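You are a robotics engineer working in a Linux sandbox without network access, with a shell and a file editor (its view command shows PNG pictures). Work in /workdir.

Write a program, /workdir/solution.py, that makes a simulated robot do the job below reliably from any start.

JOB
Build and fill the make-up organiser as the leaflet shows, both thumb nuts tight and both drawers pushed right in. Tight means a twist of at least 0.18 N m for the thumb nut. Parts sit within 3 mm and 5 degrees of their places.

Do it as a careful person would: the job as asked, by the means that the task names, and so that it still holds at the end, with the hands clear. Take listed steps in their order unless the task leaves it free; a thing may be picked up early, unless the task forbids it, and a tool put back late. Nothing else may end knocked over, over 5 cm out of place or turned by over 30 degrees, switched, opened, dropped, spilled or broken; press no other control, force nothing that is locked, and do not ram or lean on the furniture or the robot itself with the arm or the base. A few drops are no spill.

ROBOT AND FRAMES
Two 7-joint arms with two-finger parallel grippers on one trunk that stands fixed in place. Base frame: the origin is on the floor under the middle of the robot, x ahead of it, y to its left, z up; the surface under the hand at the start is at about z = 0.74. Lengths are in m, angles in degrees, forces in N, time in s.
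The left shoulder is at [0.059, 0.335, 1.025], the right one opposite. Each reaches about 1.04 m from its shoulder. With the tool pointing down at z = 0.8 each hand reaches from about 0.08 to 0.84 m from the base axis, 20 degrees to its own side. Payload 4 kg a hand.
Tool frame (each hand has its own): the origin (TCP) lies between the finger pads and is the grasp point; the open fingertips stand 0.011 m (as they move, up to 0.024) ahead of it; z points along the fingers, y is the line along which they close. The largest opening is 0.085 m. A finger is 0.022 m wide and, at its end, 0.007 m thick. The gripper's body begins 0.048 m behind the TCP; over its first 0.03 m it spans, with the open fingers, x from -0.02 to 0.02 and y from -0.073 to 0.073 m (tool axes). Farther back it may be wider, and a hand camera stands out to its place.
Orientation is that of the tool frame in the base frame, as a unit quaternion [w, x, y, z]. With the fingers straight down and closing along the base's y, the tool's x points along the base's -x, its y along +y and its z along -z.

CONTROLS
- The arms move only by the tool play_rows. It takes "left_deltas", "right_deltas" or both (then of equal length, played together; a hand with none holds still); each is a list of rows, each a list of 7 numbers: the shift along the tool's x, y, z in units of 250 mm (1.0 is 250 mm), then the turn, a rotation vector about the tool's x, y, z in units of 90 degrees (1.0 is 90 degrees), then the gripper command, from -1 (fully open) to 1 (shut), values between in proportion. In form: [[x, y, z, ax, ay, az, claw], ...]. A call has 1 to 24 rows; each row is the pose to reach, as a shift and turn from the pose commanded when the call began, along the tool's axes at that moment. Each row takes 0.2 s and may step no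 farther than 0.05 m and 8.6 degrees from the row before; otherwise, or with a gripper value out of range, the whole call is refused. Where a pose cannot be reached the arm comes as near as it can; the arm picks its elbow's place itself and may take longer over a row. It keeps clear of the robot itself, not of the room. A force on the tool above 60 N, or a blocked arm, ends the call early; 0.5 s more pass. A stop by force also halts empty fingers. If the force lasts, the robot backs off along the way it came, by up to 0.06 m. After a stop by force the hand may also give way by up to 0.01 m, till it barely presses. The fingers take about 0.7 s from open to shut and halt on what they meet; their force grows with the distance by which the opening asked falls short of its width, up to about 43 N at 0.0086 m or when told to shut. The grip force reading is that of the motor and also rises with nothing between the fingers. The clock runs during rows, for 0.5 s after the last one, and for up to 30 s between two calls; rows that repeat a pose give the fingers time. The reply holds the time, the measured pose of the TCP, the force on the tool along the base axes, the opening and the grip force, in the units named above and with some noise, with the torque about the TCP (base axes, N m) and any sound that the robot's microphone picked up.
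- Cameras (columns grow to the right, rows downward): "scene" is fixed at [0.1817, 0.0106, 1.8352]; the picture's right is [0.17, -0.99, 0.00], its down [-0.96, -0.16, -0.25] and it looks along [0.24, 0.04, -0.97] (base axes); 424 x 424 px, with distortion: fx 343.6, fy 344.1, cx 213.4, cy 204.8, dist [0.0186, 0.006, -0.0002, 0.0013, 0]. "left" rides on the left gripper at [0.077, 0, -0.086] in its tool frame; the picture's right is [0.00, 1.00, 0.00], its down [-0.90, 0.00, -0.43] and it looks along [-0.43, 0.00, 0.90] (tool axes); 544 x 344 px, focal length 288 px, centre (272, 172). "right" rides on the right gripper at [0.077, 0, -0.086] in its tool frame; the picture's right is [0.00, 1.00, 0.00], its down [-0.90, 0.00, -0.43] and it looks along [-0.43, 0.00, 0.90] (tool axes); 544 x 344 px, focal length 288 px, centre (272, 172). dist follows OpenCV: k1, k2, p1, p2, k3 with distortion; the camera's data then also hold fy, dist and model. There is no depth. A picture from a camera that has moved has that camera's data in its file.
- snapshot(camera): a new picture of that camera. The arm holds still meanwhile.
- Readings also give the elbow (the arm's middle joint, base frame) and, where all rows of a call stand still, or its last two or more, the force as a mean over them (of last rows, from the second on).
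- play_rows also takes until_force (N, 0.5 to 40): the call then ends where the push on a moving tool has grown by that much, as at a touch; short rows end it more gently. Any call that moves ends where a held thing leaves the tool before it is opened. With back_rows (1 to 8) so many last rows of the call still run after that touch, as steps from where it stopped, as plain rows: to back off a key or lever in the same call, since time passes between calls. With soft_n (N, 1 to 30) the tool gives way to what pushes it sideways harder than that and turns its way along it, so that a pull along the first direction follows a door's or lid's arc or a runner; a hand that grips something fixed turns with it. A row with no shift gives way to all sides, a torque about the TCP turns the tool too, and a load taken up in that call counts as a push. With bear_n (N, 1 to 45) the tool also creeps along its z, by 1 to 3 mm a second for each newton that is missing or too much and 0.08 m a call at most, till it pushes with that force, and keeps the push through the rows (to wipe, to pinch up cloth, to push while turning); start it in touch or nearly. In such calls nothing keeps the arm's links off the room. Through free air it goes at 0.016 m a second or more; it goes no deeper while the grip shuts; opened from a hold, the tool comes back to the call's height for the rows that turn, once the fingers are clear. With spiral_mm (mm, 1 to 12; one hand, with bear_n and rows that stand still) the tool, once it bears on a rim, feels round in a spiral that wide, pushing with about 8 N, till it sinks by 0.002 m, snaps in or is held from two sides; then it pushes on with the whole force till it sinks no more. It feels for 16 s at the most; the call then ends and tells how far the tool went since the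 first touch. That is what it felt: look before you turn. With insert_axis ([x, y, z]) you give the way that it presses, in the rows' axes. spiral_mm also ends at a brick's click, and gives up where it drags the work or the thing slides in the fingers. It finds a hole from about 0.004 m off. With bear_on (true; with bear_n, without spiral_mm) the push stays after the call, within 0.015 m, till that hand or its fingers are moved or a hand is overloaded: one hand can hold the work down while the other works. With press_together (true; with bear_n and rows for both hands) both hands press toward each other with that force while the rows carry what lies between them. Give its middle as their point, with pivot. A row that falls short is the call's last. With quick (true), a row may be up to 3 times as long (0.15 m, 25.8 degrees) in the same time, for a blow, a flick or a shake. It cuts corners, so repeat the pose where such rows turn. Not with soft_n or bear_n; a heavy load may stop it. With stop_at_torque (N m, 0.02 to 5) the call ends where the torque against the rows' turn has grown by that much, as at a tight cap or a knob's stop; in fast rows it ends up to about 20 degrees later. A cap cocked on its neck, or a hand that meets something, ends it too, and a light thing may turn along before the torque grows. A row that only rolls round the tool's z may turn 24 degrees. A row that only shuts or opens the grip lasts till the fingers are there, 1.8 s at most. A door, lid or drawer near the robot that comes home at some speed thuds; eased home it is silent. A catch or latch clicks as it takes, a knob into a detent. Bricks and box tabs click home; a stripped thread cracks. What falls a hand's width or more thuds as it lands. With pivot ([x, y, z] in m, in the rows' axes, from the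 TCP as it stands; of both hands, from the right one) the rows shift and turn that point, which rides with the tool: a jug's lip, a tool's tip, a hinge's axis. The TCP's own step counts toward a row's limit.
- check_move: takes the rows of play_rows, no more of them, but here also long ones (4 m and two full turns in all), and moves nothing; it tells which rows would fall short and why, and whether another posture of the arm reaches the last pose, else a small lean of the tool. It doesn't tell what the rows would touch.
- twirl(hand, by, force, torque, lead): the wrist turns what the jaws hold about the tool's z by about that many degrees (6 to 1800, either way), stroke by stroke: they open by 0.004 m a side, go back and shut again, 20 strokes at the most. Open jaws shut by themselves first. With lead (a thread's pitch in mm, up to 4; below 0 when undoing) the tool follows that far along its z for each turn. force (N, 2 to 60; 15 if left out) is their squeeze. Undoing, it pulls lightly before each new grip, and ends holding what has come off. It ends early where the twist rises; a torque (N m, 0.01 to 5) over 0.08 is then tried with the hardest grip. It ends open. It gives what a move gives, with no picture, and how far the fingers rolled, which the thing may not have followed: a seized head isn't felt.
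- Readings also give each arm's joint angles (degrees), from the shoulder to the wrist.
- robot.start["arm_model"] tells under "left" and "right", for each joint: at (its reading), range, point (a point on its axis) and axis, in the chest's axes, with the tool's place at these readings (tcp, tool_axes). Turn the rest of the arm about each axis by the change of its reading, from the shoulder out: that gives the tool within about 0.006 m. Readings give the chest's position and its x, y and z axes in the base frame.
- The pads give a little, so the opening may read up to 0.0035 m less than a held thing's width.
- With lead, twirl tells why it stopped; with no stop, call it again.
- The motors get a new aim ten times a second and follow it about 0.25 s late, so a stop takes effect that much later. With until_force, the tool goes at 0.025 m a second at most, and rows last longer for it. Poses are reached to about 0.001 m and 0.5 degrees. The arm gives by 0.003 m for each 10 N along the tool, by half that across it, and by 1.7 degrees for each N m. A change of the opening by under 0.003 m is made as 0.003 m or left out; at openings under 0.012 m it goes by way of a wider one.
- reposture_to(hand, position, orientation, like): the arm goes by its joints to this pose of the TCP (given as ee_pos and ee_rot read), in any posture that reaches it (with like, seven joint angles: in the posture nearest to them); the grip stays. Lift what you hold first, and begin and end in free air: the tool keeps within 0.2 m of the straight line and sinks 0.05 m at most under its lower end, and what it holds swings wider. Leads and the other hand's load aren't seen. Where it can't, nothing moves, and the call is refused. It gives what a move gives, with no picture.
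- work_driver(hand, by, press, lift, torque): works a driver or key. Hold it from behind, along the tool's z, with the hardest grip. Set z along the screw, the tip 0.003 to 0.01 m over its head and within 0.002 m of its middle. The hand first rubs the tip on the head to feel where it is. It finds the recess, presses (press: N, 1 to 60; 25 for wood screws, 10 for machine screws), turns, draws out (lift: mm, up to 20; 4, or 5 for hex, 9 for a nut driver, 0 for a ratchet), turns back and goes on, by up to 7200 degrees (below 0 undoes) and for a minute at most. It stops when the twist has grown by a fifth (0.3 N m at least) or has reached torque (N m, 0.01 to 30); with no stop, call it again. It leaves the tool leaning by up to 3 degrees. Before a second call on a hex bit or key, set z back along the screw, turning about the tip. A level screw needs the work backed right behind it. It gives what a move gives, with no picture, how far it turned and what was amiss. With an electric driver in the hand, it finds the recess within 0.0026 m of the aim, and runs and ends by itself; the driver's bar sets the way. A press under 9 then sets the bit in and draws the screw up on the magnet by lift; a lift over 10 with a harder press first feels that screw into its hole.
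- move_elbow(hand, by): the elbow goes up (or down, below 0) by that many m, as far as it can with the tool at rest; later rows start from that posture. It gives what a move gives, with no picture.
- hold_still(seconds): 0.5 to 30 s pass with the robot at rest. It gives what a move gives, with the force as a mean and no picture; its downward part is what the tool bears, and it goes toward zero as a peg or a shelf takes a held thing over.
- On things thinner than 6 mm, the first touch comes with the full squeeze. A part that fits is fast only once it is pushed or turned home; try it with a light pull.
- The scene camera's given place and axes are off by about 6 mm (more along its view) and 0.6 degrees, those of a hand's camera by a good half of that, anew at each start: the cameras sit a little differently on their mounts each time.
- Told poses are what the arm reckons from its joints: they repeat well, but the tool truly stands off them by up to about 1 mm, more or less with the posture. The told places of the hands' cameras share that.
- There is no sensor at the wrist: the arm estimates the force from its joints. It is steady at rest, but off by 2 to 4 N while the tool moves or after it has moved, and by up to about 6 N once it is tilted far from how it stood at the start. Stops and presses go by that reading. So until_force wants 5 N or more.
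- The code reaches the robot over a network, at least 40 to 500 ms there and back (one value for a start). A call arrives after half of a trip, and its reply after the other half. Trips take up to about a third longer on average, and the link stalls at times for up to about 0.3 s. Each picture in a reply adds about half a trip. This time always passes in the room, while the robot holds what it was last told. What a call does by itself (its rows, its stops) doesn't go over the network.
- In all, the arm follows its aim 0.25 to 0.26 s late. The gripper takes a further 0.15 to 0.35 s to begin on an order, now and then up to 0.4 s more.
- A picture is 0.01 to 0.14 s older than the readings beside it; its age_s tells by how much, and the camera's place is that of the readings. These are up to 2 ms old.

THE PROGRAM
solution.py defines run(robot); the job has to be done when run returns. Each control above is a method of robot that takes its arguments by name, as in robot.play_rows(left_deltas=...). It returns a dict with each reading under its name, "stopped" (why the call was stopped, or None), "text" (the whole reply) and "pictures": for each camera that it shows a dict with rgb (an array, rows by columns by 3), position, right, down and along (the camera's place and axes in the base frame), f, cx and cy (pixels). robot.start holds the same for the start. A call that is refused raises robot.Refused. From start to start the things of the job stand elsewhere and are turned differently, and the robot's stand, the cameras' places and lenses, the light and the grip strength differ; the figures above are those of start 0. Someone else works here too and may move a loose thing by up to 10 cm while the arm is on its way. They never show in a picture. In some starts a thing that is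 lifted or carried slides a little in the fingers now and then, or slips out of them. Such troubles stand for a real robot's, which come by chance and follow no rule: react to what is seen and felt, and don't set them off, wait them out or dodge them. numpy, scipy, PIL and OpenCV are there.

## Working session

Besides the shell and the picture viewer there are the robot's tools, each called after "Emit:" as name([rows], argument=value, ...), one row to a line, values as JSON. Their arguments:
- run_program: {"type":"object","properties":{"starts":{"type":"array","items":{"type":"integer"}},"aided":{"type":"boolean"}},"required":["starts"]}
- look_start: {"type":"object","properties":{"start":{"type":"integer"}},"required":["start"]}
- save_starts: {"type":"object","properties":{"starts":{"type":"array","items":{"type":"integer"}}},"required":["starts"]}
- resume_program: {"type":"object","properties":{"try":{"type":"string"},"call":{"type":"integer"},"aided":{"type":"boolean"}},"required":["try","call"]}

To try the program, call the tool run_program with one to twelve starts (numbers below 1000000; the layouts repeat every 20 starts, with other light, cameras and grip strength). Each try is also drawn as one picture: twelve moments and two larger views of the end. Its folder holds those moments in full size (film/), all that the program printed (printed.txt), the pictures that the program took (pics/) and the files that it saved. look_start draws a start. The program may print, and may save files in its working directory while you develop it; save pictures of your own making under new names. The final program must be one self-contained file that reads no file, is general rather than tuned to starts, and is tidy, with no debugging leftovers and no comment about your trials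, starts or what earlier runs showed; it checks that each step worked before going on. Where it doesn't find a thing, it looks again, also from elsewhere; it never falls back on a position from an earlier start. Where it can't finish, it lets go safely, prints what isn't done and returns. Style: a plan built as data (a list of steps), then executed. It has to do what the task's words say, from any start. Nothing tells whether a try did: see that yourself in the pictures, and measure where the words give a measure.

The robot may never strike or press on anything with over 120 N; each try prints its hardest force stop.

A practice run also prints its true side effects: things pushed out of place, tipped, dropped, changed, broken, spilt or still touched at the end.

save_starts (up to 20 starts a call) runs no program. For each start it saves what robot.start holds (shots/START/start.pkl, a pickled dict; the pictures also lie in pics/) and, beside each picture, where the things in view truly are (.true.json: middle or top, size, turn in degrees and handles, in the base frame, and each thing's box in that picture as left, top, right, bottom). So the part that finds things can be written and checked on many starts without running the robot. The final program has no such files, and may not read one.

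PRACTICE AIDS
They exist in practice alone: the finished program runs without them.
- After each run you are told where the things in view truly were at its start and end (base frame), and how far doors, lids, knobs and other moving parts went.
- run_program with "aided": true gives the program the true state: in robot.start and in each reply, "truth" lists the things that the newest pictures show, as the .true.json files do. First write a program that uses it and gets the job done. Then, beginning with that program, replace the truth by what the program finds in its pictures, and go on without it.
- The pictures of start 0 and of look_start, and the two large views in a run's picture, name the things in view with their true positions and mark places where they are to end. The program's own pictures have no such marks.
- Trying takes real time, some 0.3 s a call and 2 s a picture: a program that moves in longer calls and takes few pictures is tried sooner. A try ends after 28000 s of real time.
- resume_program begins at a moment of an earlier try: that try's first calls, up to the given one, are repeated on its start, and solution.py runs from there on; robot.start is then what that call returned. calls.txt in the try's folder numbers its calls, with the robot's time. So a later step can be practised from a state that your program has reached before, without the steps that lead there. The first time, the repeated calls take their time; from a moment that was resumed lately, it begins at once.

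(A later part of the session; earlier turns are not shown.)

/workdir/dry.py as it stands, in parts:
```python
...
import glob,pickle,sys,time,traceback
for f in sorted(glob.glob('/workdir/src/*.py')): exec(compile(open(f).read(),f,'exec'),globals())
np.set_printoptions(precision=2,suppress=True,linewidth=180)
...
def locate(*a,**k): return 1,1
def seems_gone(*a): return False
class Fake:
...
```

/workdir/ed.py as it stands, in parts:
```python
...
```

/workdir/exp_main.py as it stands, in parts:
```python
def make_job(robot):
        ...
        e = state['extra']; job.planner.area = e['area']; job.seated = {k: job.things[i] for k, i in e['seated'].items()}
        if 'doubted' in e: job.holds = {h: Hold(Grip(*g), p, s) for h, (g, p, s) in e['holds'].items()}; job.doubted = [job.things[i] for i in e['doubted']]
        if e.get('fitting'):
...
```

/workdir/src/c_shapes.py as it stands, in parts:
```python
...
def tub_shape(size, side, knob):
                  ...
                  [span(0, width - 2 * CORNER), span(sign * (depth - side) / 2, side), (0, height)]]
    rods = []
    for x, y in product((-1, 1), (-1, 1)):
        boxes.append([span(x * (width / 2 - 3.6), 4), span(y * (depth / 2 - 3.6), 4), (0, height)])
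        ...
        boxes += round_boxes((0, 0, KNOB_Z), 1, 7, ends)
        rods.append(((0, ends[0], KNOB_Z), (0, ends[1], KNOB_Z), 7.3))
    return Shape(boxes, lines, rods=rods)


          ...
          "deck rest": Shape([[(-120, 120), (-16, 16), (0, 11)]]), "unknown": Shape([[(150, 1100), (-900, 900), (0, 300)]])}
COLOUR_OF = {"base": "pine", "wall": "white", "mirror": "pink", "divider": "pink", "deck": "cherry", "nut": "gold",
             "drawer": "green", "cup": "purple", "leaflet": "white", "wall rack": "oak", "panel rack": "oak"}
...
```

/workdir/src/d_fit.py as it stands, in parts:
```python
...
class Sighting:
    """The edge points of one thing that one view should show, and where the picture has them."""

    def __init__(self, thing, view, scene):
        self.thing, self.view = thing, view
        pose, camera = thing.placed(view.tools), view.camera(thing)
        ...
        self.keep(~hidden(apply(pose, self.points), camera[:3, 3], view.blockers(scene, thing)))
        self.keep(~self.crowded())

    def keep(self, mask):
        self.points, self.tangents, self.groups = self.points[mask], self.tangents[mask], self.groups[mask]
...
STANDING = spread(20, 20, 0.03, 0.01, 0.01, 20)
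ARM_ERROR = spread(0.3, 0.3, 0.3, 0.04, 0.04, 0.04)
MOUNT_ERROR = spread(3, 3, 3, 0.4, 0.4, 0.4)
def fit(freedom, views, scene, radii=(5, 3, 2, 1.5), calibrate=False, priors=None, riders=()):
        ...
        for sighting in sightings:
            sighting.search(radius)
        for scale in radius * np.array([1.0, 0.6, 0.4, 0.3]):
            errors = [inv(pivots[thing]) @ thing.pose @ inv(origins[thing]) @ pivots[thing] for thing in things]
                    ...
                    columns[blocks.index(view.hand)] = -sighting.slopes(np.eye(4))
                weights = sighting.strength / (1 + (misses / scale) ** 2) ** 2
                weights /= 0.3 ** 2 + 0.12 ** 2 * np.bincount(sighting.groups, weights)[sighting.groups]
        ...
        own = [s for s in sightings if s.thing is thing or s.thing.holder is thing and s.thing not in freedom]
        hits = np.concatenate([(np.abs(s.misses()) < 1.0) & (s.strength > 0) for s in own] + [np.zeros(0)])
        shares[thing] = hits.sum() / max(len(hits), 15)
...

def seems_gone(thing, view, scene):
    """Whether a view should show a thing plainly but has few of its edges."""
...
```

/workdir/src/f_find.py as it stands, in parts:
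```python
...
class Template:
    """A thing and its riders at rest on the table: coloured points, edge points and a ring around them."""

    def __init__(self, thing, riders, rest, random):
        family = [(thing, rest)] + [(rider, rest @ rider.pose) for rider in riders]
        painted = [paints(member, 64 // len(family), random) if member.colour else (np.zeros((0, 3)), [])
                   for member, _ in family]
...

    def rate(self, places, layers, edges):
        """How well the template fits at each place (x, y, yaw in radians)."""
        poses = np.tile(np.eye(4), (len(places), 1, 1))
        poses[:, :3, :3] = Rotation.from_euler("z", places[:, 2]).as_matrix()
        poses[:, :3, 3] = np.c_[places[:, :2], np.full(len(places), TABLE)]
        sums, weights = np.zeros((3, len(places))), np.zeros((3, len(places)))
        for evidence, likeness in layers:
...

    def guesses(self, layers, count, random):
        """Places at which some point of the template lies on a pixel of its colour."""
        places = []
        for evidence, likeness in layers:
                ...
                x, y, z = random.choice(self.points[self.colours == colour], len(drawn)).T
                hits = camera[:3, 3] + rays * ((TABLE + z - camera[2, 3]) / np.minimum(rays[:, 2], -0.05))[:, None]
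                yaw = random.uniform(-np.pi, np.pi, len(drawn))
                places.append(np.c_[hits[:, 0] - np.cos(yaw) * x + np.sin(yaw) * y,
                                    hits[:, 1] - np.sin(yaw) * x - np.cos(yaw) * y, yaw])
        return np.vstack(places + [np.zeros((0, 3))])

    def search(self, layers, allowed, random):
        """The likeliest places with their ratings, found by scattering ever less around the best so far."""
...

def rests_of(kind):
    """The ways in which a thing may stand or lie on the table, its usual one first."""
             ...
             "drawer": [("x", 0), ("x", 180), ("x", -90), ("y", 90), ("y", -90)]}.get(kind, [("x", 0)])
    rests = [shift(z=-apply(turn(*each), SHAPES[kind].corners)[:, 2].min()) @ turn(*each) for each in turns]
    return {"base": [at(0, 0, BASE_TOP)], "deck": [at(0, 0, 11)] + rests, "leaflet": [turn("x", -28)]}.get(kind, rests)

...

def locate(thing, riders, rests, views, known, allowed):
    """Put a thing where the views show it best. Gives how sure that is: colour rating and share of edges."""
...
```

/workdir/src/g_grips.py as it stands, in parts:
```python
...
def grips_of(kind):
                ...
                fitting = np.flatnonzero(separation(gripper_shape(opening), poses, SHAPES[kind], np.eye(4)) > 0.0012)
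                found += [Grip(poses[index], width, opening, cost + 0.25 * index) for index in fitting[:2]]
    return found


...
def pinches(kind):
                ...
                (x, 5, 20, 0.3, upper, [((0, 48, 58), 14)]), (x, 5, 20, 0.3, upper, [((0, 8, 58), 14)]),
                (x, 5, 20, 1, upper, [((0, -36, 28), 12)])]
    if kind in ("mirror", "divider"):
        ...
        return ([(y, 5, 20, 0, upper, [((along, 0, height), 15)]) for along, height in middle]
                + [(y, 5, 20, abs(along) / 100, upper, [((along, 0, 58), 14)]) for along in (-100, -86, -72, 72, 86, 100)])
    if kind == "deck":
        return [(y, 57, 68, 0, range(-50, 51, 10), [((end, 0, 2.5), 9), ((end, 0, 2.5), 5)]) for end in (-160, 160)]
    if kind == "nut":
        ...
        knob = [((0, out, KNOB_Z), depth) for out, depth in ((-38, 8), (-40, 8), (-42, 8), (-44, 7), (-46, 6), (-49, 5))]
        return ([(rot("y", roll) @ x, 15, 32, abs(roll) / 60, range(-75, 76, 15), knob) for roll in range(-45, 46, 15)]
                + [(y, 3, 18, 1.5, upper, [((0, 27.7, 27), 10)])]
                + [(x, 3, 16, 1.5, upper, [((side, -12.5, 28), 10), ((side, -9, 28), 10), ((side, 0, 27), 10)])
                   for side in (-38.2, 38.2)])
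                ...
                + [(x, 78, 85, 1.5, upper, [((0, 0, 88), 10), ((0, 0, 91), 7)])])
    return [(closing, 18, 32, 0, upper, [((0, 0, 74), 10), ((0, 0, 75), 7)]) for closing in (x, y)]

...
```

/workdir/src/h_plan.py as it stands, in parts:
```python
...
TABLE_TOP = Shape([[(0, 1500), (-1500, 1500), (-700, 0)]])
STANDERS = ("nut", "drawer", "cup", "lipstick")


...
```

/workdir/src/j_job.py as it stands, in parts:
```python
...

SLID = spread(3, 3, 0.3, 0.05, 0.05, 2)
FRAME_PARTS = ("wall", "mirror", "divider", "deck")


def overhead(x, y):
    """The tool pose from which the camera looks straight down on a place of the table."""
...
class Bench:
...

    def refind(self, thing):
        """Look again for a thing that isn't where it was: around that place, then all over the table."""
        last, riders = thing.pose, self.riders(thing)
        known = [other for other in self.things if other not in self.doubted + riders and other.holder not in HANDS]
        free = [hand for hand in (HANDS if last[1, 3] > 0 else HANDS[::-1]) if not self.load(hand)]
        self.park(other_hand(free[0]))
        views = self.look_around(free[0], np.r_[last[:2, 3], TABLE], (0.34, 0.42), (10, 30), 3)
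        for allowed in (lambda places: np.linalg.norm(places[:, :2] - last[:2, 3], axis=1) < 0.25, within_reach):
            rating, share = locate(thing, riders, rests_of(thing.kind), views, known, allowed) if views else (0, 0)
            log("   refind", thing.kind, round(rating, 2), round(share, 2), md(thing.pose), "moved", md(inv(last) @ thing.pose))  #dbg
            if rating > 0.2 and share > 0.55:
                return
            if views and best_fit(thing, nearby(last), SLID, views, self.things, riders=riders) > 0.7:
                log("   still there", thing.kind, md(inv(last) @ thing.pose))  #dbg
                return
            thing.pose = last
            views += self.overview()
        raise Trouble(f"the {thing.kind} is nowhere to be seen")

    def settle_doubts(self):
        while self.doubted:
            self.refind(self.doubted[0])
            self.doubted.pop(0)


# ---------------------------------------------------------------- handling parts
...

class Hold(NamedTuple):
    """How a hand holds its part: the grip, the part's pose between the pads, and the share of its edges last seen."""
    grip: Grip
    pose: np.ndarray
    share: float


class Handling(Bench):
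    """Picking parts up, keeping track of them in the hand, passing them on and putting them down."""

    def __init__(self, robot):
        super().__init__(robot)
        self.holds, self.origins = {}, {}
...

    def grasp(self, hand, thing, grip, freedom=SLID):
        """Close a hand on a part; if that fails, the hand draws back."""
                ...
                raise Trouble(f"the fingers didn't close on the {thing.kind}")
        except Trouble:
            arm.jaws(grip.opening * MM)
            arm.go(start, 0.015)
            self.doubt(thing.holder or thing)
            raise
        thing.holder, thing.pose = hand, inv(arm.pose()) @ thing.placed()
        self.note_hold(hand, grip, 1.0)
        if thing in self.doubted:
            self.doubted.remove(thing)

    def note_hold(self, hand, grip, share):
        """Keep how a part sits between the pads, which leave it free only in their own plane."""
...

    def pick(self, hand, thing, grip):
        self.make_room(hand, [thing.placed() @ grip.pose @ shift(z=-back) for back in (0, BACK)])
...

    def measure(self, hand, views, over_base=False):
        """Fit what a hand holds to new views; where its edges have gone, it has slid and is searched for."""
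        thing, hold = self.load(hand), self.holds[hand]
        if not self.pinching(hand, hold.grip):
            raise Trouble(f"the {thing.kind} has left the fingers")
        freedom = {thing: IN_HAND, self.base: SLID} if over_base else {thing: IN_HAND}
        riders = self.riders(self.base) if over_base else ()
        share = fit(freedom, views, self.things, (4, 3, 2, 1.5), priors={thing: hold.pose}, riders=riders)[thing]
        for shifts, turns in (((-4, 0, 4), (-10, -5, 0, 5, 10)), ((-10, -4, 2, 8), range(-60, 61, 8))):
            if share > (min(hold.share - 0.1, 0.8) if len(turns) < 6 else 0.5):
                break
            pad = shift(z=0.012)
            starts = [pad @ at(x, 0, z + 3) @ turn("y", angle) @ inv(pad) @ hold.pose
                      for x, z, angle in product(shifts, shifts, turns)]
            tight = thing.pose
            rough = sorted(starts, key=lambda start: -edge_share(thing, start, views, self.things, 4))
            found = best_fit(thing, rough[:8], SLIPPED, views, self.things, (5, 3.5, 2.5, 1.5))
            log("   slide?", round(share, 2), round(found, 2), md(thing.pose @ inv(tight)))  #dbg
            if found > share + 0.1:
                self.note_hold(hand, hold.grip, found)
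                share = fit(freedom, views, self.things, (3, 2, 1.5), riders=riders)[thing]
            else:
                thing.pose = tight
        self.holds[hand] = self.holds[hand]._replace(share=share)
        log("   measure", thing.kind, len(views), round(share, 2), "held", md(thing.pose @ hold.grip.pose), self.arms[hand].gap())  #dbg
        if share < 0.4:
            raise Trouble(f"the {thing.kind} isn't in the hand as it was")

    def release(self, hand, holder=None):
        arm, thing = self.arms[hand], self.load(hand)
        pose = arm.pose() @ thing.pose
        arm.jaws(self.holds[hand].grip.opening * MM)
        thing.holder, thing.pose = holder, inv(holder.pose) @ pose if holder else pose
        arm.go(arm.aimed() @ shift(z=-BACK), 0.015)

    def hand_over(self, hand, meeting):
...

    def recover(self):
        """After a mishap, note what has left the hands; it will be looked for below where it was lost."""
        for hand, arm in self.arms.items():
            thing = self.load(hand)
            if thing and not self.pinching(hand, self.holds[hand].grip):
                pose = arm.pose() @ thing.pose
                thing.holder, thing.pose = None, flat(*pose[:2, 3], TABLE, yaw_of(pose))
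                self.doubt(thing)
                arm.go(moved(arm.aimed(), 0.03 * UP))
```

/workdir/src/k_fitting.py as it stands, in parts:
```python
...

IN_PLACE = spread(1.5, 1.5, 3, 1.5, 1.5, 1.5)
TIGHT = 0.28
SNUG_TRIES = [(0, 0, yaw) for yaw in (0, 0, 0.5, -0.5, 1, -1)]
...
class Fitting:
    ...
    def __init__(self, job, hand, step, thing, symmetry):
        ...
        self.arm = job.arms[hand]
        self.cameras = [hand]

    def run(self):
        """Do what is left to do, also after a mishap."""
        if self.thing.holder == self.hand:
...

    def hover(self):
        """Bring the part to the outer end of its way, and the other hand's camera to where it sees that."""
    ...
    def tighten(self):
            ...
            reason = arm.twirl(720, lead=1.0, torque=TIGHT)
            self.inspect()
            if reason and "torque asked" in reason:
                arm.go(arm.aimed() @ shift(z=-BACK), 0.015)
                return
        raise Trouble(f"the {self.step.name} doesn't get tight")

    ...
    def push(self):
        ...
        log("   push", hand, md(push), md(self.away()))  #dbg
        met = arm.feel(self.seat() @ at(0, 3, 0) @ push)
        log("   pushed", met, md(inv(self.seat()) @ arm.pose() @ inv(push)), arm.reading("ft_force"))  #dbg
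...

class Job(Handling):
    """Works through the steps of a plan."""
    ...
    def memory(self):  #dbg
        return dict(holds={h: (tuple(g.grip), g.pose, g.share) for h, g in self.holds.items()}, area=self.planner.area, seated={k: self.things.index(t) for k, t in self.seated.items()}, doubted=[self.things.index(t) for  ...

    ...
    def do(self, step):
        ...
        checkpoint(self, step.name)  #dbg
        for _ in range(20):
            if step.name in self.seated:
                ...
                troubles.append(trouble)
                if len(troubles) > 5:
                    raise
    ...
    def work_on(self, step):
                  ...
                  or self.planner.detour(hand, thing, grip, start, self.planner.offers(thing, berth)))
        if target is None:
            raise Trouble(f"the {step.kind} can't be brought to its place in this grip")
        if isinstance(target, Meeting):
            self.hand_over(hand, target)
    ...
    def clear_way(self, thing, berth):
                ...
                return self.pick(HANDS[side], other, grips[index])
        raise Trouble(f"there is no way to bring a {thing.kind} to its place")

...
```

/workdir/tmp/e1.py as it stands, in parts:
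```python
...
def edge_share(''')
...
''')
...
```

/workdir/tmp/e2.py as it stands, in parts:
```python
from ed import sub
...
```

View /workdir/tmp/m.png

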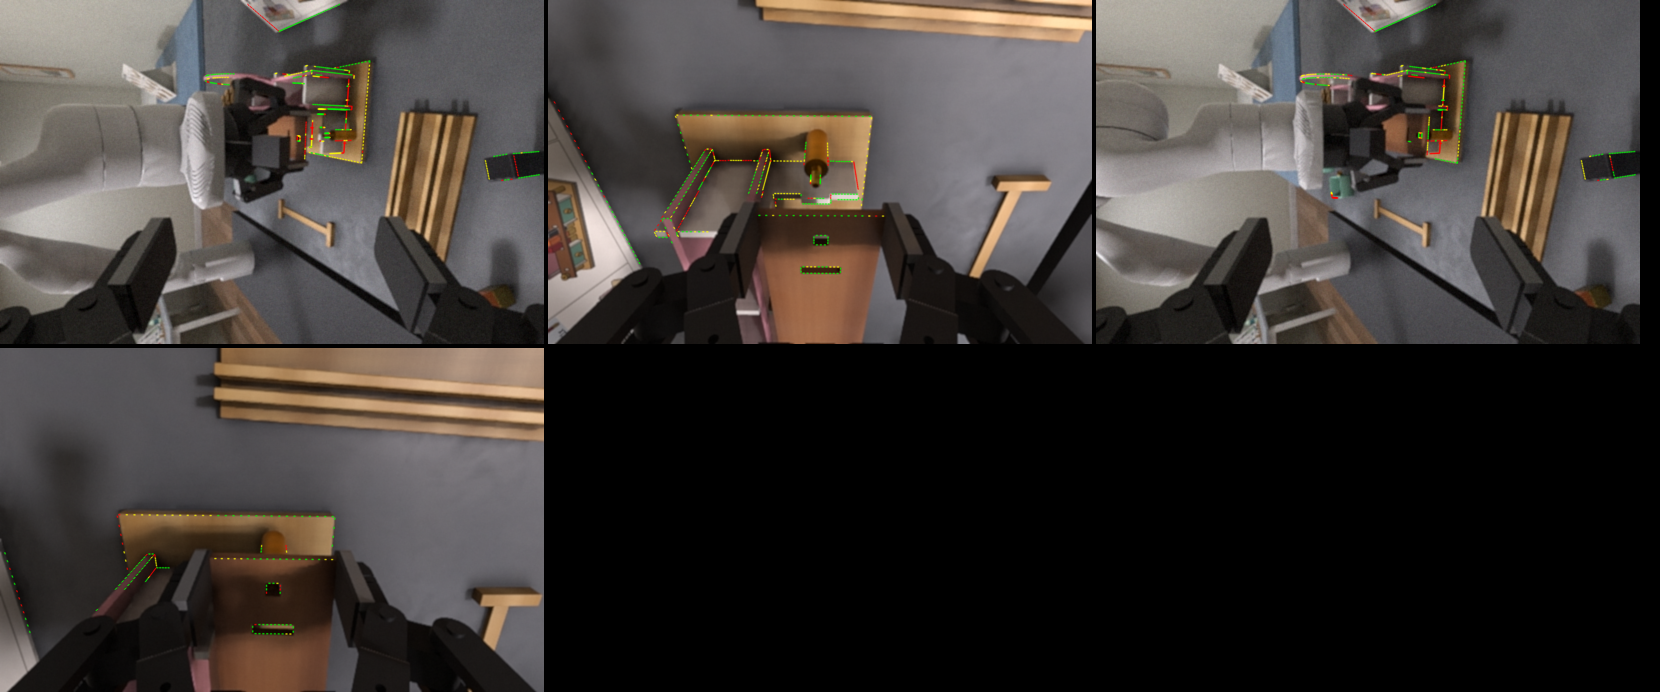

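```bash
cd /workdir && cp -r src tmp/src_020 && cat > tmp/e3.py <<'EOF'
from ed import sub
# ---- knob ring
sub('c_shapes.py','''    rods = []
    for x, y in product((-1, 1), (-1, 1)):''','''    rods, rings = [], []
    for x, y in product((-1, 1), (-1, 1)):''')
sub('c_shapes.py','''        rods.append(((0, ends[0], KNOB_Z), (0, ends[1], KNOB_Z), 7.3))
    return Shape(boxes, lines, rods=rods)''','''        rods.append(((0, ends[0], KNOB_Z), (0, ends[1], KNOB_Z), 7.3))
        rings.append(((0, ends[0], KNOB_Z), 1, 7.3))
    return Shape(boxes, lines, rings, rods)''')
# ---- grain
sub('d_fit.py','''        self.keep(~self.crowded())
''','''        self.keep(~self.crowded())
        self.grain = max(1.0, 0.15 / np.median(np.r_[self.local[:, 2], 1.0]))
''')
sub('d_fit.py','''    """The edge points of one thing that one view should show, and where the picture has them."""''','''    """The edge points of one thing that one view should show, and where the picture has them.

    Its grain is how many pixels an edge may be off: more than one where the camera is very near.
    """''')
sub('d_fit.py','''            sighting.search(radius)
        for scale''','''            sighting.search(max(radius, round(3 * sighting.grain) / 2))
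        for scale''')
sub('d_fit.py','(1 + (misses / scale) ** 2) ** 2','(1 + (misses / max(scale, 0.45 * sighting.grain)) ** 2) ** 2')
sub('d_fit.py','(np.abs(s.misses()) < 1.0)','(np.abs(s.misses()) < s.grain)')
sub('d_fit.py','''def seems_gone(''','''def in_sight(thing, views, scene):
    """Whether the views should show enough of a thing to judge its pose."""
    return sum(len(Sighting(thing, view, scene).points) for view in views) >= 24


def seems_gone(''')
# ---- grips
sub('g_grips.py','''                found += [Grip(poses[index], width, opening, cost + 0.25 * index) for index in fitting[:2]]
    return found
''','''                found += [Grip(poses[index], width, opening, cost + 0.25 * index + blindness(SHAPES[kind], poses[index], width))
                          for index in fitting[:2]]
    return found


def blindness(shape, tool, width):
    """A cost for a grip in which the hand's own camera sees little of the part."""
    camera = tool @ CAMERA_MOUNT
    across, down, depth = apply(inv(camera), shape.points).T
    shown = (np.abs(across) < 0.9 * depth) & (np.abs(down) < 0.57 * depth)
    shown &= ~hidden(shape.points, camera[:3, 3], [(shape, np.eye(4), -0.0002), (gripper_shape(width), tool, 0.0008)])
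    levers = np.linalg.norm(shape.points - tool[:3, 3], axis=1)
    return 2 * np.exp(-levers[shown].sum() / levers.sum() / 0.06)
''')
EOF
python tmp/e3.py; cat > t29.py <<'EOF'
from devlib import *
for k in ('wall','mirror','divider','deck','nut','drawer','cup','lipstick'):
    t0=time.time(); G=grips_of(k); print(k,len(G),round(time.time()-t0,1))
    rows={}
    for g in G:
        tilt=round(np.degrees(np.arccos(-g.pose[2,2])))
        if tilt in (0,30): rows.setdefault(tilt,[]).append(round(blindness(SHAPES[k],g.pose,g.width),1))
    for t,v in rows.items(): print('   ',t,np.array(v[:26]))
EOF
OMP_NUM_THREADS=1 python t29.py; cat tmp/t28.txt | cut -d' ' -f1-4 | tr '\n' ';'; grep -oE "\('[a-z]*', np.float64\([0-9.]*\), np.float64\([0-9.]*\)" tmp/t28.txt | tr -d "()'," | sed 's/np.float64//g' | awk '$2>5||$3>5'
```

```text
wall 68 0.1
    30 [0.2 0.  0.3 0.1 0.6 0.  0.2 0.  0.1 0.5]
    0 [0.1 0.1 0.1 0.1 0.6 0.1 0.  0.  0.3 0.6]
mirror 58 0.2
    30 [1.3 0.7 0.7 1.3 1.1 0.9 0.9 1.1]
    0 [1.1 1.1 1.2 0.9 0.9 1.2 1.2 1.1 1.1 1.2]
divider 42 0.1
    0 [1.5 1.5 1.1 1.5 0.9 1.6 0.7 1.6 1.6 0.7 1.6 0.9 1.5 1.1]
deck 84 0.1
    30 [0.  0.  0.9 0.9 1.4 1.4 1.  0.9 1.  0.9 1.4 1.4 0.9 0.9 0.  0. ]
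    0 [1.4 1.4 1.  1.  1.  1.  1.4 1.4]
nut 48 0.0
    0 [0. 0. 0. 0. 0. 0. 0. 0. 0. 0. 0. 0. 0. 0. 0. 0. 0. 0. 0. 0. 0. 0. 0. 0.]
drawer 224 0.3
    30 [0.  1.1 0.  0.  0.5 0.5 0.  1.1 0.  0.  0.  0.  0.  0.  0.  0.  0.  0.  0.  0.  0.  0.  0.  0. ]
    0 [0.  0.  0.8 1.  0.  0.  0.  0.  0.  0.  0.  0.  0.  0. ]
cup 208 0.2
    30 [0.1 0.1 0.  0.  0.4 0.4 0.1 0.1 0.  0.  0.1 0.1 0.1 0.1 0.  0.  0.1 0.1 0.4 0.4 0.  0.  0.1 0.1 0.  0. ]
    0 [0.1 0.  0.  0.  0.  0.  0.  0.  0.  0.  0.1 0.  0.  0.  0.  0.  0.  0.  0.  0.  0.  0.  0.  0. ]
lipstick 104 0.1
    30 [0. 0. 0. 0. 0. 0. 0. 0. 0. 0. 0. 0. 0. 0. 0. 0.]
    0 [0. 0. 0. 0. 0. 0. 0. 0.]
0 8 20 [];1 8 18 [];2 8 18 [];3 8 18 [];4 8 15 [];5 8 17 [];6 8 18 [];7 8 15 [];8 8 17 ['lipstick'];9 8 17 [];10 8 17 [];11 8 17 [];lipstick 45.1 0.9
wall 5.7 0.0
wall 5.4 0.0
wall 5.6 0.0
wall 5.4 0.0
lipstick 5.1 0.1
```

```bash
cd /workdir && cat > tmp/e4.py <<'EOF'
from ed import sub
import re
def between(fname,a,b,new):
    p='/workdir/src/'+fname; s=open(p).read(); i=s.index(a); j=s.index(b,i) if b else len(s); open(p,'w').write(s[:i]+new+s[j:])
# ---------------- holds
between('j_job.py','class Hold(NamedTuple):','class Handling','''class Hold(NamedTuple):
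    """How a hand holds its part: the grip, and the part's pose between the pads."""
    grip: Grip
    pose: np.ndarray


def held_as(pose, grip):
    """The hold nearest to a pose in the hand; the pads leave a part free only in their own plane."""
    return Hold(grip, from_vector(to_vector(pose @ grip.pose) * (1, 0, 1, 0, 1, 0)) @ inv(grip.pose))


''')
sub('j_job.py','''        thing.holder, thing.pose = hand, inv(arm.pose()) @ thing.placed()
        self.note_hold(hand, grip, 1.0)
''','''        self.holds[hand] = held_as(inv(arm.pose()) @ thing.placed(), grip)
        thing.holder, thing.pose = hand, self.holds[hand].pose
''')
between('j_job.py','    def note_hold(','    def pick(','')
between('j_job.py','    def measure(','    def release(','''    def measure(self, hand, views, over_base=False):
        """Fit what a hand holds to new views; where its edges have gone, it has slid and is searched for."""
        thing, hold = self.load(hand), self.holds[hand]
        if not self.pinching(hand, hold.grip):
            raise Trouble(f"the {thing.kind} has left the fingers")
        if not in_sight(thing, views, self.things):
            log("   not in sight", thing.kind)  #dbg
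            return
        freedom = {thing: IN_HAND, self.base: SLID} if over_base else {thing: IN_HAND}
        riders = self.riders(self.base) if over_base else ()

        def settle(candidate):
            share = fit(freedom, views, self.things, (4, 3, 2, 1.5), priors={thing: candidate.pose}, riders=riders)[thing]
            return share, candidate, thing.pose, self.base.pose

        best, pad = settle(hold), shift(z=0.012)
        for enough, shifts, turns in ((0.82, (-4, 0, 4), range(-12, 13, 3)), (0.6, (-10, -4, 2, 8), range(-60, 61, 8))):
            if best[0] > enough:
                break
            starts = [pad @ at(x, 0, z + 3) @ turn("y", angle) @ inv(pad) @ hold.pose
                      for x, z, angle in product(shifts, shifts, turns)]
            starts.sort(key=lambda start: -edge_share(thing, start, views, self.things, 4))
            best_fit(thing, [inv(hold.grip.pose)] + starts[:8], SLIPPED, views, self.things, (5, 3.5, 2.5, 1.5))
            slid = held_as(thing.pose, hold.grip)
            thing.pose = slid.pose
            found = settle(slid)
            log("   slide?" if found[0] > best[0] + 0.08 else "   no slide", round(best[0], 2), round(found[0], 2), md(thing.pose @ inv(best[2])))  #dbg
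            if found[0] > best[0] + 0.08:
                best = found
        share, self.holds[hand], thing.pose, self.base.pose = best
        log("   measure", thing.kind, len(views), round(share, 2), "held", md(thing.pose @ hold.grip.pose), self.arms[hand].gap())  #dbg
        if share < 0.4:
            raise Trouble(f"the {thing.kind} isn't in the hand as it was")

''')
sub('j_job.py','''        if not self.pinching(hand, hold.grip):
            raise Trouble(f"the {thing.kind} has left''','''        if self.has_lost(hand):
            raise Trouble(f"the {thing.kind} has left''')
sub('j_job.py','''    def grasp(self''','''    def has_lost(self, hand):
        return self.load(hand) is not None and not self.pinching(hand, self.holds[hand].grip)

    def grasp(self''')
between('j_job.py','    def recover(',None,'''    def recover(self):
        """After a mishap, note what has left the hands; it will be looked for below where it was lost."""
        for hand, arm in self.arms.items():
            if self.load(hand):
                self.rig.call("hold_still", seconds=1)
            if self.has_lost(hand):
                thing = self.load(hand)
                thing.holder, thing.pose = None, arm.pose() @ thing.pose
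                self.doubt(thing)
                self.planner.ignored = [thing]
                arm.go(arm.aimed() @ shift(z=-0.03), 0.015)
''')
# ---------------- refind
between('j_job.py','    def refind(','    def settle_doubts','''    def refind(self, thing):
        """Look again for a thing that isn't where it was: around that place, then all over the table."""
        last, riders = thing.pose, self.riders(thing)
        middle = apply(last, thing.shape.middle)
        free = [hand for hand in (HANDS if middle[1] > 0 else HANDS[::-1]) if not self.load(hand)]
        self.park(other_hand(free[0]))
        distance = 0.28 + thing.shape.radius
        views = self.look_around(free[0], np.r_[middle[:2], TABLE], (distance, distance + 0.08), (10, 30), 3)
        for allowed in (lambda places: np.linalg.norm(places[:, :2] - middle[:2], axis=1) < 0.3, within_reach):
            known = [other for other in self.things if other not in self.doubted + riders and other.holder not in HANDS]
            if views and relocate(thing, riders, last, views, known, allowed):
                log("   refind", thing.kind, md(thing.pose), "moved", md(inv(last) @ thing.pose))  #dbg
                return
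            thing.pose = last
            views += self.overview()
        raise Trouble(f"the {thing.kind} is nowhere to be seen")

''')
sub('j_job.py','''            self.doubted.pop(0)
''','''            self.doubted.pop(0)
        self.planner.ignored = []
''')
sub('j_job.py','''        for allowed in (lambda places: np.linalg.norm(places[:, :2] - middle[:2], axis=1) < 0.3, within_reach):
            known = [other for other in self.things if other not in self.doubted + riders and other.holder not in HANDS]
''','''        known = [other for other in self.things if other not in self.doubted + riders and other.holder not in HANDS]
        for allowed in (lambda places: np.linalg.norm(places[:, :2] - middle[:2], axis=1) < 0.3, within_reach):
''')
# ---------------- 6-dof search
sub('f_find.py','''    """A thing and its riders at rest on the table: coloured points, edge points and a ring around them."""
''','''    """A thing and its riders at rest on the table: coloured points, edge points and a ring around them.

    Its places are rows of x, y, yaw, the height of its lowest point, and tilts about x and y (m and radians).
    """
''')
sub('f_find.py','''    def rate(self, places, layers, edges):
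        """How well the template fits at each place (x, y, yaw in radians)."""
        poses = np.tile(np.eye(4), (len(places), 1, 1))
        poses[:, :3, :3] = Rotation.from_euler("z", places[:, 2]).as_matrix()
        poses[:, :3, 3] = np.c_[places[:, :2], np.full(len(places), TABLE)]
''','''    def poses(self, places):
        poses = np.tile(np.eye(4), (len(places), 1, 1))
        poses[:, :3, :3] = Rotation.from_euler("zxy", places[:, (2, 4, 5)]).as_matrix()
        lowest = np.minimum(poses[:, 2, :3] * self.low, poses[:, 2, :3] * self.high).sum(1) - self.low[2]
        poses[:, :3, 3] = np.c_[places[:, :2], TABLE + np.abs(places[:, 3]) - lowest]
        return poses

    def rate(self, places, layers, edges):
        """How well the template fits at each place."""
        poses = self.poses(places)
''')
sub('f_find.py','''    def guesses(self, layers, count, random):
        """Places at which some point of the template lies on a pixel of its colour."""
''','''    def guesses(self, layers, count, height, random):
        """Level places, up to this high above the table, at which some point of the template lies on a pixel of its colour."""
''')
sub('f_find.py','''                hits = camera[:3, 3] + rays * ((TABLE + z - camera[2, 3]) / np.minimum(rays[:, 2], -0.05))[:, None]
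                yaw = random.uniform(-np.pi, np.pi, len(drawn))
                places.append(np.c_[hits[:, 0] - np.cos(yaw) * x + np.sin(yaw) * y,
                                    hits[:, 1] - np.sin(yaw) * x - np.cos(yaw) * y, yaw])
        return np.vstack(places + [np.zeros((0, 3))])
''','''                yaw, lift = random.uniform(-np.pi, np.pi, len(drawn)), random.uniform(0, height, len(drawn))
                hits = camera[:3, 3] + rays * ((TABLE + lift + z - camera[2, 3]) / np.minimum(rays[:, 2], -0.05))[:, None]
                places.append(np.c_[hits[:, 0] - np.cos(yaw) * x + np.sin(yaw) * y,
                                    hits[:, 1] - np.sin(yaw) * x - np.cos(yaw) * y, yaw, lift, 0 * yaw, 0 * yaw])
        return np.vstack(places + [np.zeros((0, 6))])
''')
between('f_find.py','    def search(self, layers','def rests_of','''    def search(self, layers, allowed, tumbled, random):
        """The likeliest poses with their ratings, found by scattering ever less around the best so far."""
        places = self.guesses(layers, 8000, 0.08 * tumbled, random)
        places = places[allowed(places)]
        if not len(places):
            return []
        scale = np.array([1, 1, 1 / self.reach, 1, 1.5 / self.reach, 1.5 / self.reach])
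        stages = 24 if tumbled else 10
        for stage, scatter in enumerate(np.geomspace(0.25 * self.reach, 0.001, stages)):
            ratings, best = self.rate(places, layers, stage >= 0.2 * stages), []
            ratings[~allowed(places)] = -1
            while len(best) < (40 if stage < 0.4 * stages else 10) and ratings.max() > -1:
                best.append((ratings.max(), places[ratings.argmax()]))
                away = places - best[-1][1]
                away[:, 2] = wrap(away[:, 2], 2 * np.pi)
                ratings[np.linalg.norm(away / scale, axis=1) < 0.004 + 0.2 * self.reach] = -1
            places = np.array([place for _, place in best])
            young = np.repeat(places, 50 if tumbled else 25, 0)
            young += random.normal(0, scatter, young.shape) * scale * (1, 1, 1, tumbled, tumbled, tumbled)
            places = np.vstack([places, places + (0, 0, np.pi, 0, 0, 0), young])
        return [(rating, self.poses(place[None])[0]) for rating, place in best]


''')
sub('f_find.py','''    rests = [shift(z=-apply(turn(*each), SHAPES[kind].corners)[:, 2].min()) @ turn(*each) for each in turns]
''','''    corners = [apply(turn(*each), SHAPES[kind].corners) for each in turns]
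    rests = [shift(*-points.mean(0)[:2], -points[:, 2].min()) @ turn(*each) for each, points in zip(turns, corners)]
''')
between('f_find.py','def locate(',None,'''def locate(thing, riders, rests, views, known, allowed, tumbled=False):
    """Put a thing where the views show it best. Gives how sure that is: colour rating and share of edges.

    A tumbled thing may lie tilted, and on top of others.
    """
    random = np.random.default_rng(0)
    masks = [other for other in known if not tumbled or other.kind == "leaflet" or other.colour == thing.colour]
    evidences = [Evidence(view, masks) for view in views]
    colours = {"gold", *(member.colour for member in [thing] + riders)}
    likeness = [{colour: evidence.likeness(colour) for colour in colours} for evidence in evidences]
    standing = [other for other in known if other.holder is None and not tumbled]
    options = []
    for rest in rests:
        template = Template(thing, riders, rest, random)
        layers = [(evidence, {colour: images[colour] for colour in sorted(set(template.colours))})
                  for evidence, images in zip(evidences, likeness)]
        found = template.search(layers, lambda places: allowed(places) & vacant(places[:, :2], standing), tumbled, random)
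        options += [(rating * (1 if rest is rests[0] else 0.8), pose @ rest) for rating, pose in found]
    options.sort(key=lambda option: -option[0])
    results = [(0.0, 0.0, thing.pose)]
    for rating, pose in options[:6]:
        if rating > 0.5 * options[0][0] > 0:
            thing.holder, thing.pose = None, pose
            share = fit({thing: TUMBLED if tumbled else STANDING}, views, known + [thing] + riders, (4, 2.5, 1.5), riders=riders)[thing]
            results.append((rating, share, thing.pose))
    rating, share, thing.pose = max(results, key=lambda result: result[0] * min(result[1], 0.75) ** 3)
    return rating, share


def relocate(thing, riders, last, views, known, allowed):
    """Find a thing that was last known at a pose: there or straight below, else on the table, else on top of others.

    Tells whether it was found.
    """
    scene, rests = known + [thing] + riders, rests_of(thing.kind)
    height = apply(last, thing.shape.corners)[:, 2].min() - TABLE if thing.kind in PARTS else 0
    starts = nearby(last) + [moved(last, -depth * UP) for depth in np.arange(0.003, height + 0.002, 0.003)]
    starts.sort(key=lambda start: -edge_share(thing, start, views, scene, 3))
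    share = best_fit(thing, starts[:9], JOLTED if height > 0.003 else SLID, views, scene, riders=riders)
    outcomes = [(share * in_sight(thing, views, scene) - 0.1, thing.pose)]
    log("   below", round(share, 2), md(inv(last) @ thing.pose))  #dbg
    for tumbled in (False, True) if thing.kind in PARTS else (False,):
        if max(share for share, _ in outcomes) < 0.75:
            rating, share = locate(thing, riders, rests, views, known, allowed, tumbled)
            outcomes.append((share * (rating > 0.17) - 0.08 * tumbled, thing.pose))
            log("   located", tumbled, round(rating, 2), round(share, 2), md(thing.pose))  #dbg
    share, thing.pose = max(outcomes, key=lambda outcome: outcome[0])
    return share > 0.55
''')
sub('d_fit.py','''ARM_ERROR =''','''SLID = spread(3, 3, 0.3, 0.05, 0.05, 2)
JOLTED = spread(1.5, 1.5, 3, 1.5, 1.5, 1.5)
TUMBLED = spread(5, 5, 5, 5, 5, 5)
ARM_ERROR =''')
sub('j_job.py','''SLID = spread(3, 3, 0.3, 0.05, 0.05, 2)
FRAME_PARTS = ("wall", "mirror", "divider", "deck")


''','')
sub('h_plan.py','''STANDERS = ("nut", "drawer", "cup", "lipstick")
''','')
sub('c_shapes.py','''COLOUR_OF =''','''FRAME_PARTS = ("wall", "mirror", "divider", "deck")
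STANDERS = ("nut", "drawer", "cup", "lipstick")
PARTS = FRAME_PARTS + STANDERS
COLOUR_OF =''')
# ---------------- fitting
sub('k_fitting.py','''IN_PLACE = spread(1.5, 1.5, 3, 1.5, 1.5, 1.5)
''','''SEATED = spread(0.6, 0.6, 0.3, 0.3, 0.3, 0.3)
''')
sub('k_fitting.py','''            except Trouble:
                self.withdraw()
                raise
''','''            except Trouble:
                if not (self.job.has_lost(self.hand) and self.is_guided()):
                    self.withdraw()
                    raise
                self.job.release(self.hand, self.job.base)
                self.inspect()
''')
sub('k_fitting.py','''    def hover(self):''','''    def is_guided(self):
        """Whether the part is so far in that it stays on its way without the hand."""
        return np.linalg.norm(self.away()[:3, 3]) / MM < np.linalg.norm(self.step.way[1]) - 6

    def hover(self):''')
between('k_fitting.py','''        met = arm.feel(self.seat() @ at(0, 3, 0) @ push)''','class Job(','''        for force in (5, 6, 8, 11):
            arm.feel(self.seat() @ at(0, 3, 0) @ push, force)
            pushed = arm.pose() @ inv(push)
            log("   pushed", md(inv(self.seat()) @ pushed), arm.reading("ft_force"))  #dbg
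            if (inv(self.seat()) @ pushed)[1, 3] > -0.0008:
                break
        arm.go(arm.pose() @ inv(push) @ at(0, -8, 0) @ push)
        arm.go(arm.aimed() @ shift(z=-BACK), 0.015)
        self.track_base(job.look(*self.cameras))
        depth = (inv(self.seat()) @ pushed)[1, 3] / MM
        self.thing.pose = at(*self.step.seat) @ at(0, min(depth, 0), 0)
        if depth < -1.5:
            raise Trouble(f"{self.step.name} sticks")
        self.felt = depth < 2.4

    def inspect(self):
        """Fit the part, let go of, to new pictures: in its seat, unless another pose fits clearly better.

        Gives the share of its edges that were found.
        """
        job, thing = self.job, self.thing
        views = job.look(*self.cameras)
        self.track_base(views)
        home, last = at(*self.step.seat) @ self.symmetry, thing.pose
        share = best_fit(thing, [home], SEATED, views, job.things, (3, 2, 1.5))
        seated, outward = thing.pose, unit(np.subtract(self.step.way[1], self.step.way[0]))
        starts = [last] + [at(*outward * distance) @ home for distance in (3, 6, 9, 12)]
        other = best_fit(thing, starts, JOLTED, views, job.things) if share < 0.88 else 0
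        log("   inspect", self.step.name, round(share, 2), round(other, 2), md(self.away()))  #dbg
        if other > max(share + 0.12, 0.6):
            return other
        thing.pose = seated
        return share

    def is_home(self):
        away, shape = self.away(), self.thing.shape
        feet = shape.corners[shape.corners[:, 2] == shape.low[2]]
        return ((apply(away, feet) - feet)[:, 2].max() < 0.0026 and away[2, 2] > np.cos(np.radians(4))
                and np.linalg.norm((apply(away, shape.middle) - shape.middle)[:2]) < 0.004)

    def confirm(self):
        """Make sure that the part sits in its seat, with looks from elsewhere if the first leaves doubt."""
        job, thing = self.job, self.thing
        for hand in (None, self.hand, other_hand(self.hand)):
            if hand and job.watch(hand, thing, [thing.placed()]):
                self.cameras = [hand]
            seen = self.inspect() > 0.5
            if (seen or self.felt) and self.is_home():
                thing.pose = at(*self.step.seat) @ self.symmetry
                job.seated[self.step.name] = thing
                return
        if not (seen and self.step.finish):
            self.give_up()
        raise Trouble(f"the {self.step.name} doesn't sit in its place")

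    def give_up(self):
        """Count the part as loose again, to be looked for and fetched anew."""
        self.thing.holder, self.thing.pose = None, self.thing.placed()
        self.job.doubt(self.thing)


''')
sub('k_fitting.py','''        self.cameras = [hand]

    def run''','''        self.cameras = [hand]
        self.felt = False

    def run''')
sub('k_fitting.py','''            self.inspect()
            if reason and "torque asked" in reason:
                arm.go(arm.aimed() @ shift(z=-BACK), 0.015)
                return
        raise Trouble''','''            self.felt = bool(reason) and "torque asked" in reason
            seen = self.inspect() > 0.3
            if self.felt or not seen:
                break
        arm.go(arm.aimed() @ shift(z=-BACK), 0.015)
        if seen and not self.felt:
            raise Trouble''')
sub('k_fitting.py','''                if len(troubles) > 5:''','''                if len(troubles) > 7:''')
sub('k_fitting.py','for _ in range(20):','for _ in range(30):')
sub('k_fitting.py','''        if target is None:
            raise Trouble(f"the {step.kind} can't''','''        if target is None:
            self.let_go(hand)
            raise Trouble(f"the {step.kind} can't''')
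sub('k_fitting.py','''        raise Trouble(f"there is no way to bring''','''        self.doubt(thing.holder or thing)
        raise Trouble(f"there is no way to bring''')
sub('k_fitting.py','(tuple(g.grip), g.pose, g.share)','(tuple(g.grip), g.pose, 1)')
# ---------------- grips for things that have fallen over
sub('g_grips.py','''                (x, 5, 20, 1, upper, [((0, -36, 28), 12)])]''','''                (x, 5, 20, 1, upper, [((0, -36, 28), 12)]),
                (z, 52, 66, 2, (-90, 90), [((0, -33, 18.8), 1)]), (z, 75, 85, 2, (-90, 90), [((0, 7, 37.5), 1)])]''')
sub('g_grips.py','''for along in (-100, -86, -72, 72, 86, 100)])''','''for along in (-100, -86, -72, 72, 86, 100)]
                + [(z, 75, 85, 2 + abs(along) / 100, (0, 180), [((along, 0, 37.5), 1)]) for along in (-105, -72, -20, 20, 72, 105)])''')
sub('g_grips.py','''        return [(y, 57, 68, 0, range(-50, 51, 10), [((end, 0, 2.5), 9), ((end, 0, 2.5), 5)]) for end in (-160, 160)]''','''        return ([(y, 57, 68, 0, range(-50, 51, 10), [((end, 0, 2.5), 9), ((end, 0, 2.5), 5)]) for end in (-160, 160)]
                + [(y, 57, 72, 3, [0], [((along, 0, 2.5), 1)]) for along in (-155, -100, 0, 100, 155)])''')
sub('g_grips.py','''knob) for roll in range(-45, 46, 15)]
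''','''knob) for roll in range(-45, 46, 15)]
                + [(x, 15, 32, 2, (150, 180, 210), knob)]
''')
sub('g_grips.py','''    return [(closing, 18, 32, 0, upper, [((0, 0, 74), 10), ((0, 0, 75), 7)]) for closing in (x, y)]''','''    return ([(closing, 18, 32, 0, upper, [((0, 0, 74), 10), ((0, 0, 75), 7)]) for closing in (x, y)]
            + [(closing, 18, 32, 1, (-90, -72, -60, 60, 72, 90), [((0, 0, height), 1.5)]) for closing in (x, y) for height in (70, 25)])''')
EOF
python tmp/e4.py; sed -i 's/Hold(Grip(\*g), p, s)/Hold(Grip(*g), p)/' exp_lib.py dry.py; sed -n 50,100p dry.py; grep -n "IN_PLACE\|note_hold" src/*.py
```

```text
    self.rig.robot.width[hand]=grip.width*MM; note(hand[0].upper()+thing.kind[:2]); return old(self,hand,thing,grip,*a,**k)
def _watch(old,self,*a,**k):
    r=old(self,*a,**k)
    if not r: note('(blind)')
    return r
spy(Job,'release',lambda old,self,hand,*a:(old(self,hand,*a),self.rig.robot.width.update({hand:0}))[0]); spy(Job,'grasp',_grasp); spy(Job,'watch',_watch)
spy(Job,'hand_over',lambda old,self,*a:(note('(over)'),old(self,*a))[1]); spy(Job,'set_down',lambda old,self,*a:(note('(down)'),old(self,*a))[1])
if os.path.exists('/workdir/dry_patch.py') if (os:=__import__('os')) else 0: exec(open('/workdir/dry_patch.py').read())
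MODEL=pickle.load(open('/workdir/shots/0/start.pkl','rb')); MODEL={k:MODEL[k] for k in ('arm_model','chest position')}
def from_state(run,call):
    st=pickle.load(open(glob.glob(f'/workdir/runs/{run}*')[0]+'/states.pkl','rb'))[int(call)]
    job=Job(Fake(st['model'],{h:shift(*o)@aim for h,(o,aim,c) in st['arms'].items()}))
    job.things+=[Thing(k,p,c) for k,c,p,h in st['things']]
    for t,(k,c,p,h) in zip(job.things,st['things']): t.holder=job.things[h] if isinstance(h,int) else h
    job.base=job.things[0]; job.planner.level=job.base.pose[2,3]-.016; e=st['extra']; job.holds={h:Hold(Grip(*g),p,s) for h,(g,p,s) in e['holds'].items()} if 'doubted' in e else {}; job.planner.area=e['area']; job.seated={k:job.things[i] for k,i in e['seated'].items()}
    for h in HANDS:
        if job.load(h): job.rig.robot.width[h]=job.rig.robot.gap[h]=job.holds[h].grip.width*MM; job.arms[h].claw=1
    job.rig.call('hold_still'); return job
def from_layout(n):
    job=Job(Fake(MODEL,{h:overhead(.42,.58*(1 if h=='left' else -1)) for h in HANDS})); rack=None
    for k,c,p in pickle.load(open(f'/workdir/tmp/world{n}.pkl','rb')):
        if k not in('wall','mirror','divider'): d=TABLE+rests_of(k)[0][2,3]-p[2,3]
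        p=shift(z=d)@p; t=Thing(k,p,c); job.things.append(t)
        if 'rack' in k: rack=t
        if k in('wall','mirror','divider'): t.holder,t.pose=rack,inv(rack.pose)@p
        if k=='deck': job.things.append(Thing('deck rest',p@shift(z=-.011)))
    job.base=job.things[0]; job.planner.level=job.base.pose[2,3]-.016; job.planner.area=cv2.convexHull(np.array([t.placed()[:2,3] for t in job.things],np.float32)); return job
if __name__=='__main__':
    for a in sys.argv[1:]:
        if a[0]=='-': continue
        job=from_state(*a.split(':')) if ':' in a else from_layout(int(a)); OUT.clear(); t0=time.time()
        for step in PLAN:
            if step.name in job.seated: continue
            try: job.do(step)
            except Trouble as e:
                note('!!%s'%(step.name))
                if VERB: traceback.print_exc()
                t=next((t for t in job.things if t.holder in HANDS),None) or next(t for t in job.things if t.kind==step.kind and t.holder is not job.base and step.colour in (None,t.colour))
                t.holder,t.pose=job.base,at(*step.seat); job.seated[step.name]=t
                for h in HANDS: job.rig.robot.tools[h]=job.arms[h].aim=overhead(.42,.58*(1 if h=='left' else -1))
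                job.rig.call('hold_still')
        print(a,' '.join(OUT),'%.0fs/%.0fs'%(time.time()-t0,job.rig.robot.rows*.2),flush=True)
```

```bash
cd /workdir && sed -i 's/^def seems_gone(\*a): return False/def seems_gone(*a): return False\ndef in_sight(*a): return True\ndef relocate(*a): return True/; s/Hold(Grip(\*g),p,s)/Hold(Grip(*g),p)/' dry.py && pkill -f t28.py; (OMP_NUM_THREADS=1 python dry.py $(seq 0 9) > tmp/dryA.txt 2>&1 &) ; OMP_NUM_THREADS=1 timeout 570 python dry.py $(seq 10 19) > tmp/dryB.txt 2>&1; cat tmp/dryA.txt tmp/dryB.txt | sed -e 's/[LR][a-z][a-z] //g' | cut -c1-200
```

```text
0 16s/665s
1 (down) 16s/683s
2 16s/646s
3 14s/651s
4 (blind) 15s/676s
5 14s/687s
6 (over) (down) (down) 18s/738s
7 15s/646s
8 (down) 17s/688s
9 (blind) 15s/630s
10 15s/666s
11 14s/656s
12 (down) 16s/719s
13 15s/635s
14 (down) [there is no way to bring a cup to its place] !!cup 2 33s/778s
15 (over) (down) (down) (down) 19s/773s
16 14s/656s
17 (blind) (down) 21s/690s
18 15s/684s
19 14s/675s
```

```bash
cd /workdir && cat tmp/dryB.txt | grep -E '^(14|12)'; cat t23.py | head -20; python - <<'EOF'
import pickle,numpy as np
for k,c,p in pickle.load(open('/workdir/tmp/world14.pkl','rb')): 
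    if k in('cup','base','leaflet','lipstick','panel rack'): print(k,np.round(p[:3,3],3),round(np.degrees(np.arctan2(p[1,0],p[0,0]))))
EOF
```

```text
12 Lwa Lwa Lwa Lwa Lmi Ldi Lde Lnu Lnu Ldr Lcu (down) Ldr Lcu Rcu Lli Lli Lli 16s/719s
14 Lwa Lwa Lwa Lwa Rmi Rdi Lde Rnu (down) Lnu Rnu Ldr Ldr Rcu [there is no way to bring a cup to its place] !!cup 2 Rli Rli Rli 33s/778s
import sys; sys.argv=['x']
exec(open('dry.py').read().split("if __name__")[0])
def build(n,upto):
    job=from_layout(n)
    for step in PLAN:
        if step.name==upto: return job,step
        t=next(t for t in job.things if t.kind==step.kind and t.holder is not job.base and step.colour in (None,t.colour))
        t.holder,t.pose=job.base,at(*step.seat); job.seated[step.name]=t
if __name__=='__main__':
  for n in range(20):
    job,step=build(n,'thumb nut 1'); P=job.planner; g=grips_of('nut'); nuts=[t for t in job.things if t.kind=='nut']
    out=[n,md(job.base.pose)[[0,1,5]]]
    for st in PLAN[7:9]:
        b=job.berth(st); tools=b.pose@np.array([x.pose for x in g])
        out+=['| seat',(b.pose[:2,3]*1000).round()]
        for h in HANDS: out+=[h[0],np.isfinite(P.rate(h,nuts[0],g,b)).sum(),round(P.room(h,tools).max()),round(P.room(h,moved(tools,.05*UP)).max())]
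    for t in nuts: out+=['| nut']+[np.isfinite(P.rate(h,t,g,Berth(t.pose,LIFT))).sum() for h in HANDS]
    print(*out)
base [0.581 0.093 0.753] -89
leaflet [0.74 0.12 0.74] -90
panel rack [ 0.554 -0.158  0.736] 176
cup [ 0.543 -0.345  0.739] 72
cup [ 0.826 -0.119  0.739] -161
lipstick [ 0.451 -0.257  0.736] -113
lipstick [ 0.576 -0.25   0.737] -118
lipstick [ 0.677 -0.167  0.74 ] -72
```

```bash
cd /workdir && cat > t30.py <<'EOF'
exec(open('t23.py').read().split("if __name__")[0].replace("exec(open('dry.py').read().split(\"","exec(open('dry.py').read().split(\"if __name__\")[0])\n#")) if 0 else None
import sys; sys.argv=['x']
exec(open('dry.py').read().split("if __name__")[0])
def build(n,upto):
    job=from_layout(n)
    for step in PLAN:
        if step.name==upto: return job,step
        t=next(t for t in job.things if t.kind==step.kind and t.holder is not job.base and step.colour in (None,t.colour))
        t.holder,t.pose=job.base,at(*step.seat); job.seated[step.name]=t
if __name__=='__main__':
    job,step=build(14,'cup 2'); P=job.planner; g=grips_of('cup'); cup=[t for t in job.things if t.kind=='cup' and t.holder is None][0]; b=job.berth(step)
    print(md(cup.pose))
    for h in HANDS:
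        take=P.rate(h,cup,g,Berth(cup.pose,LIFT)); put=P.rate_seatings(h,cup,g,b).min(0); print(h,np.isfinite(take).sum(),np.isfinite(put).sum(),np.isfinite(take+put).sum())
        for i in np.flatnonzero(np.isfinite(take))[:30]:
            st=moved(cup.pose,LIFT[-1]); print(md(g[i].pose),round(take[i],1),round(put[i],1),P.seating(h,cup,g[i],st,b) is not None,type(P.detour(h,cup,g[i],st,P.offers(cup,b))).__name__)
    for t in job.things:
        if t is not cup and separation(cup.shape,cup.pose[None],t.shape,t.placed())[0]<.04: print(t.kind,separation(cup.shape,cup.pose[None],t.shape,t.placed()))
EOF
sed -i 1d t30.py; OMP_NUM_THREADS=1 python t30.py | head -20
```

```text
[ 826.  -119.1  740.    -0.     0.  -160.8]
left 0 72 0
right 0 112 0
leaflet [-0.]
```

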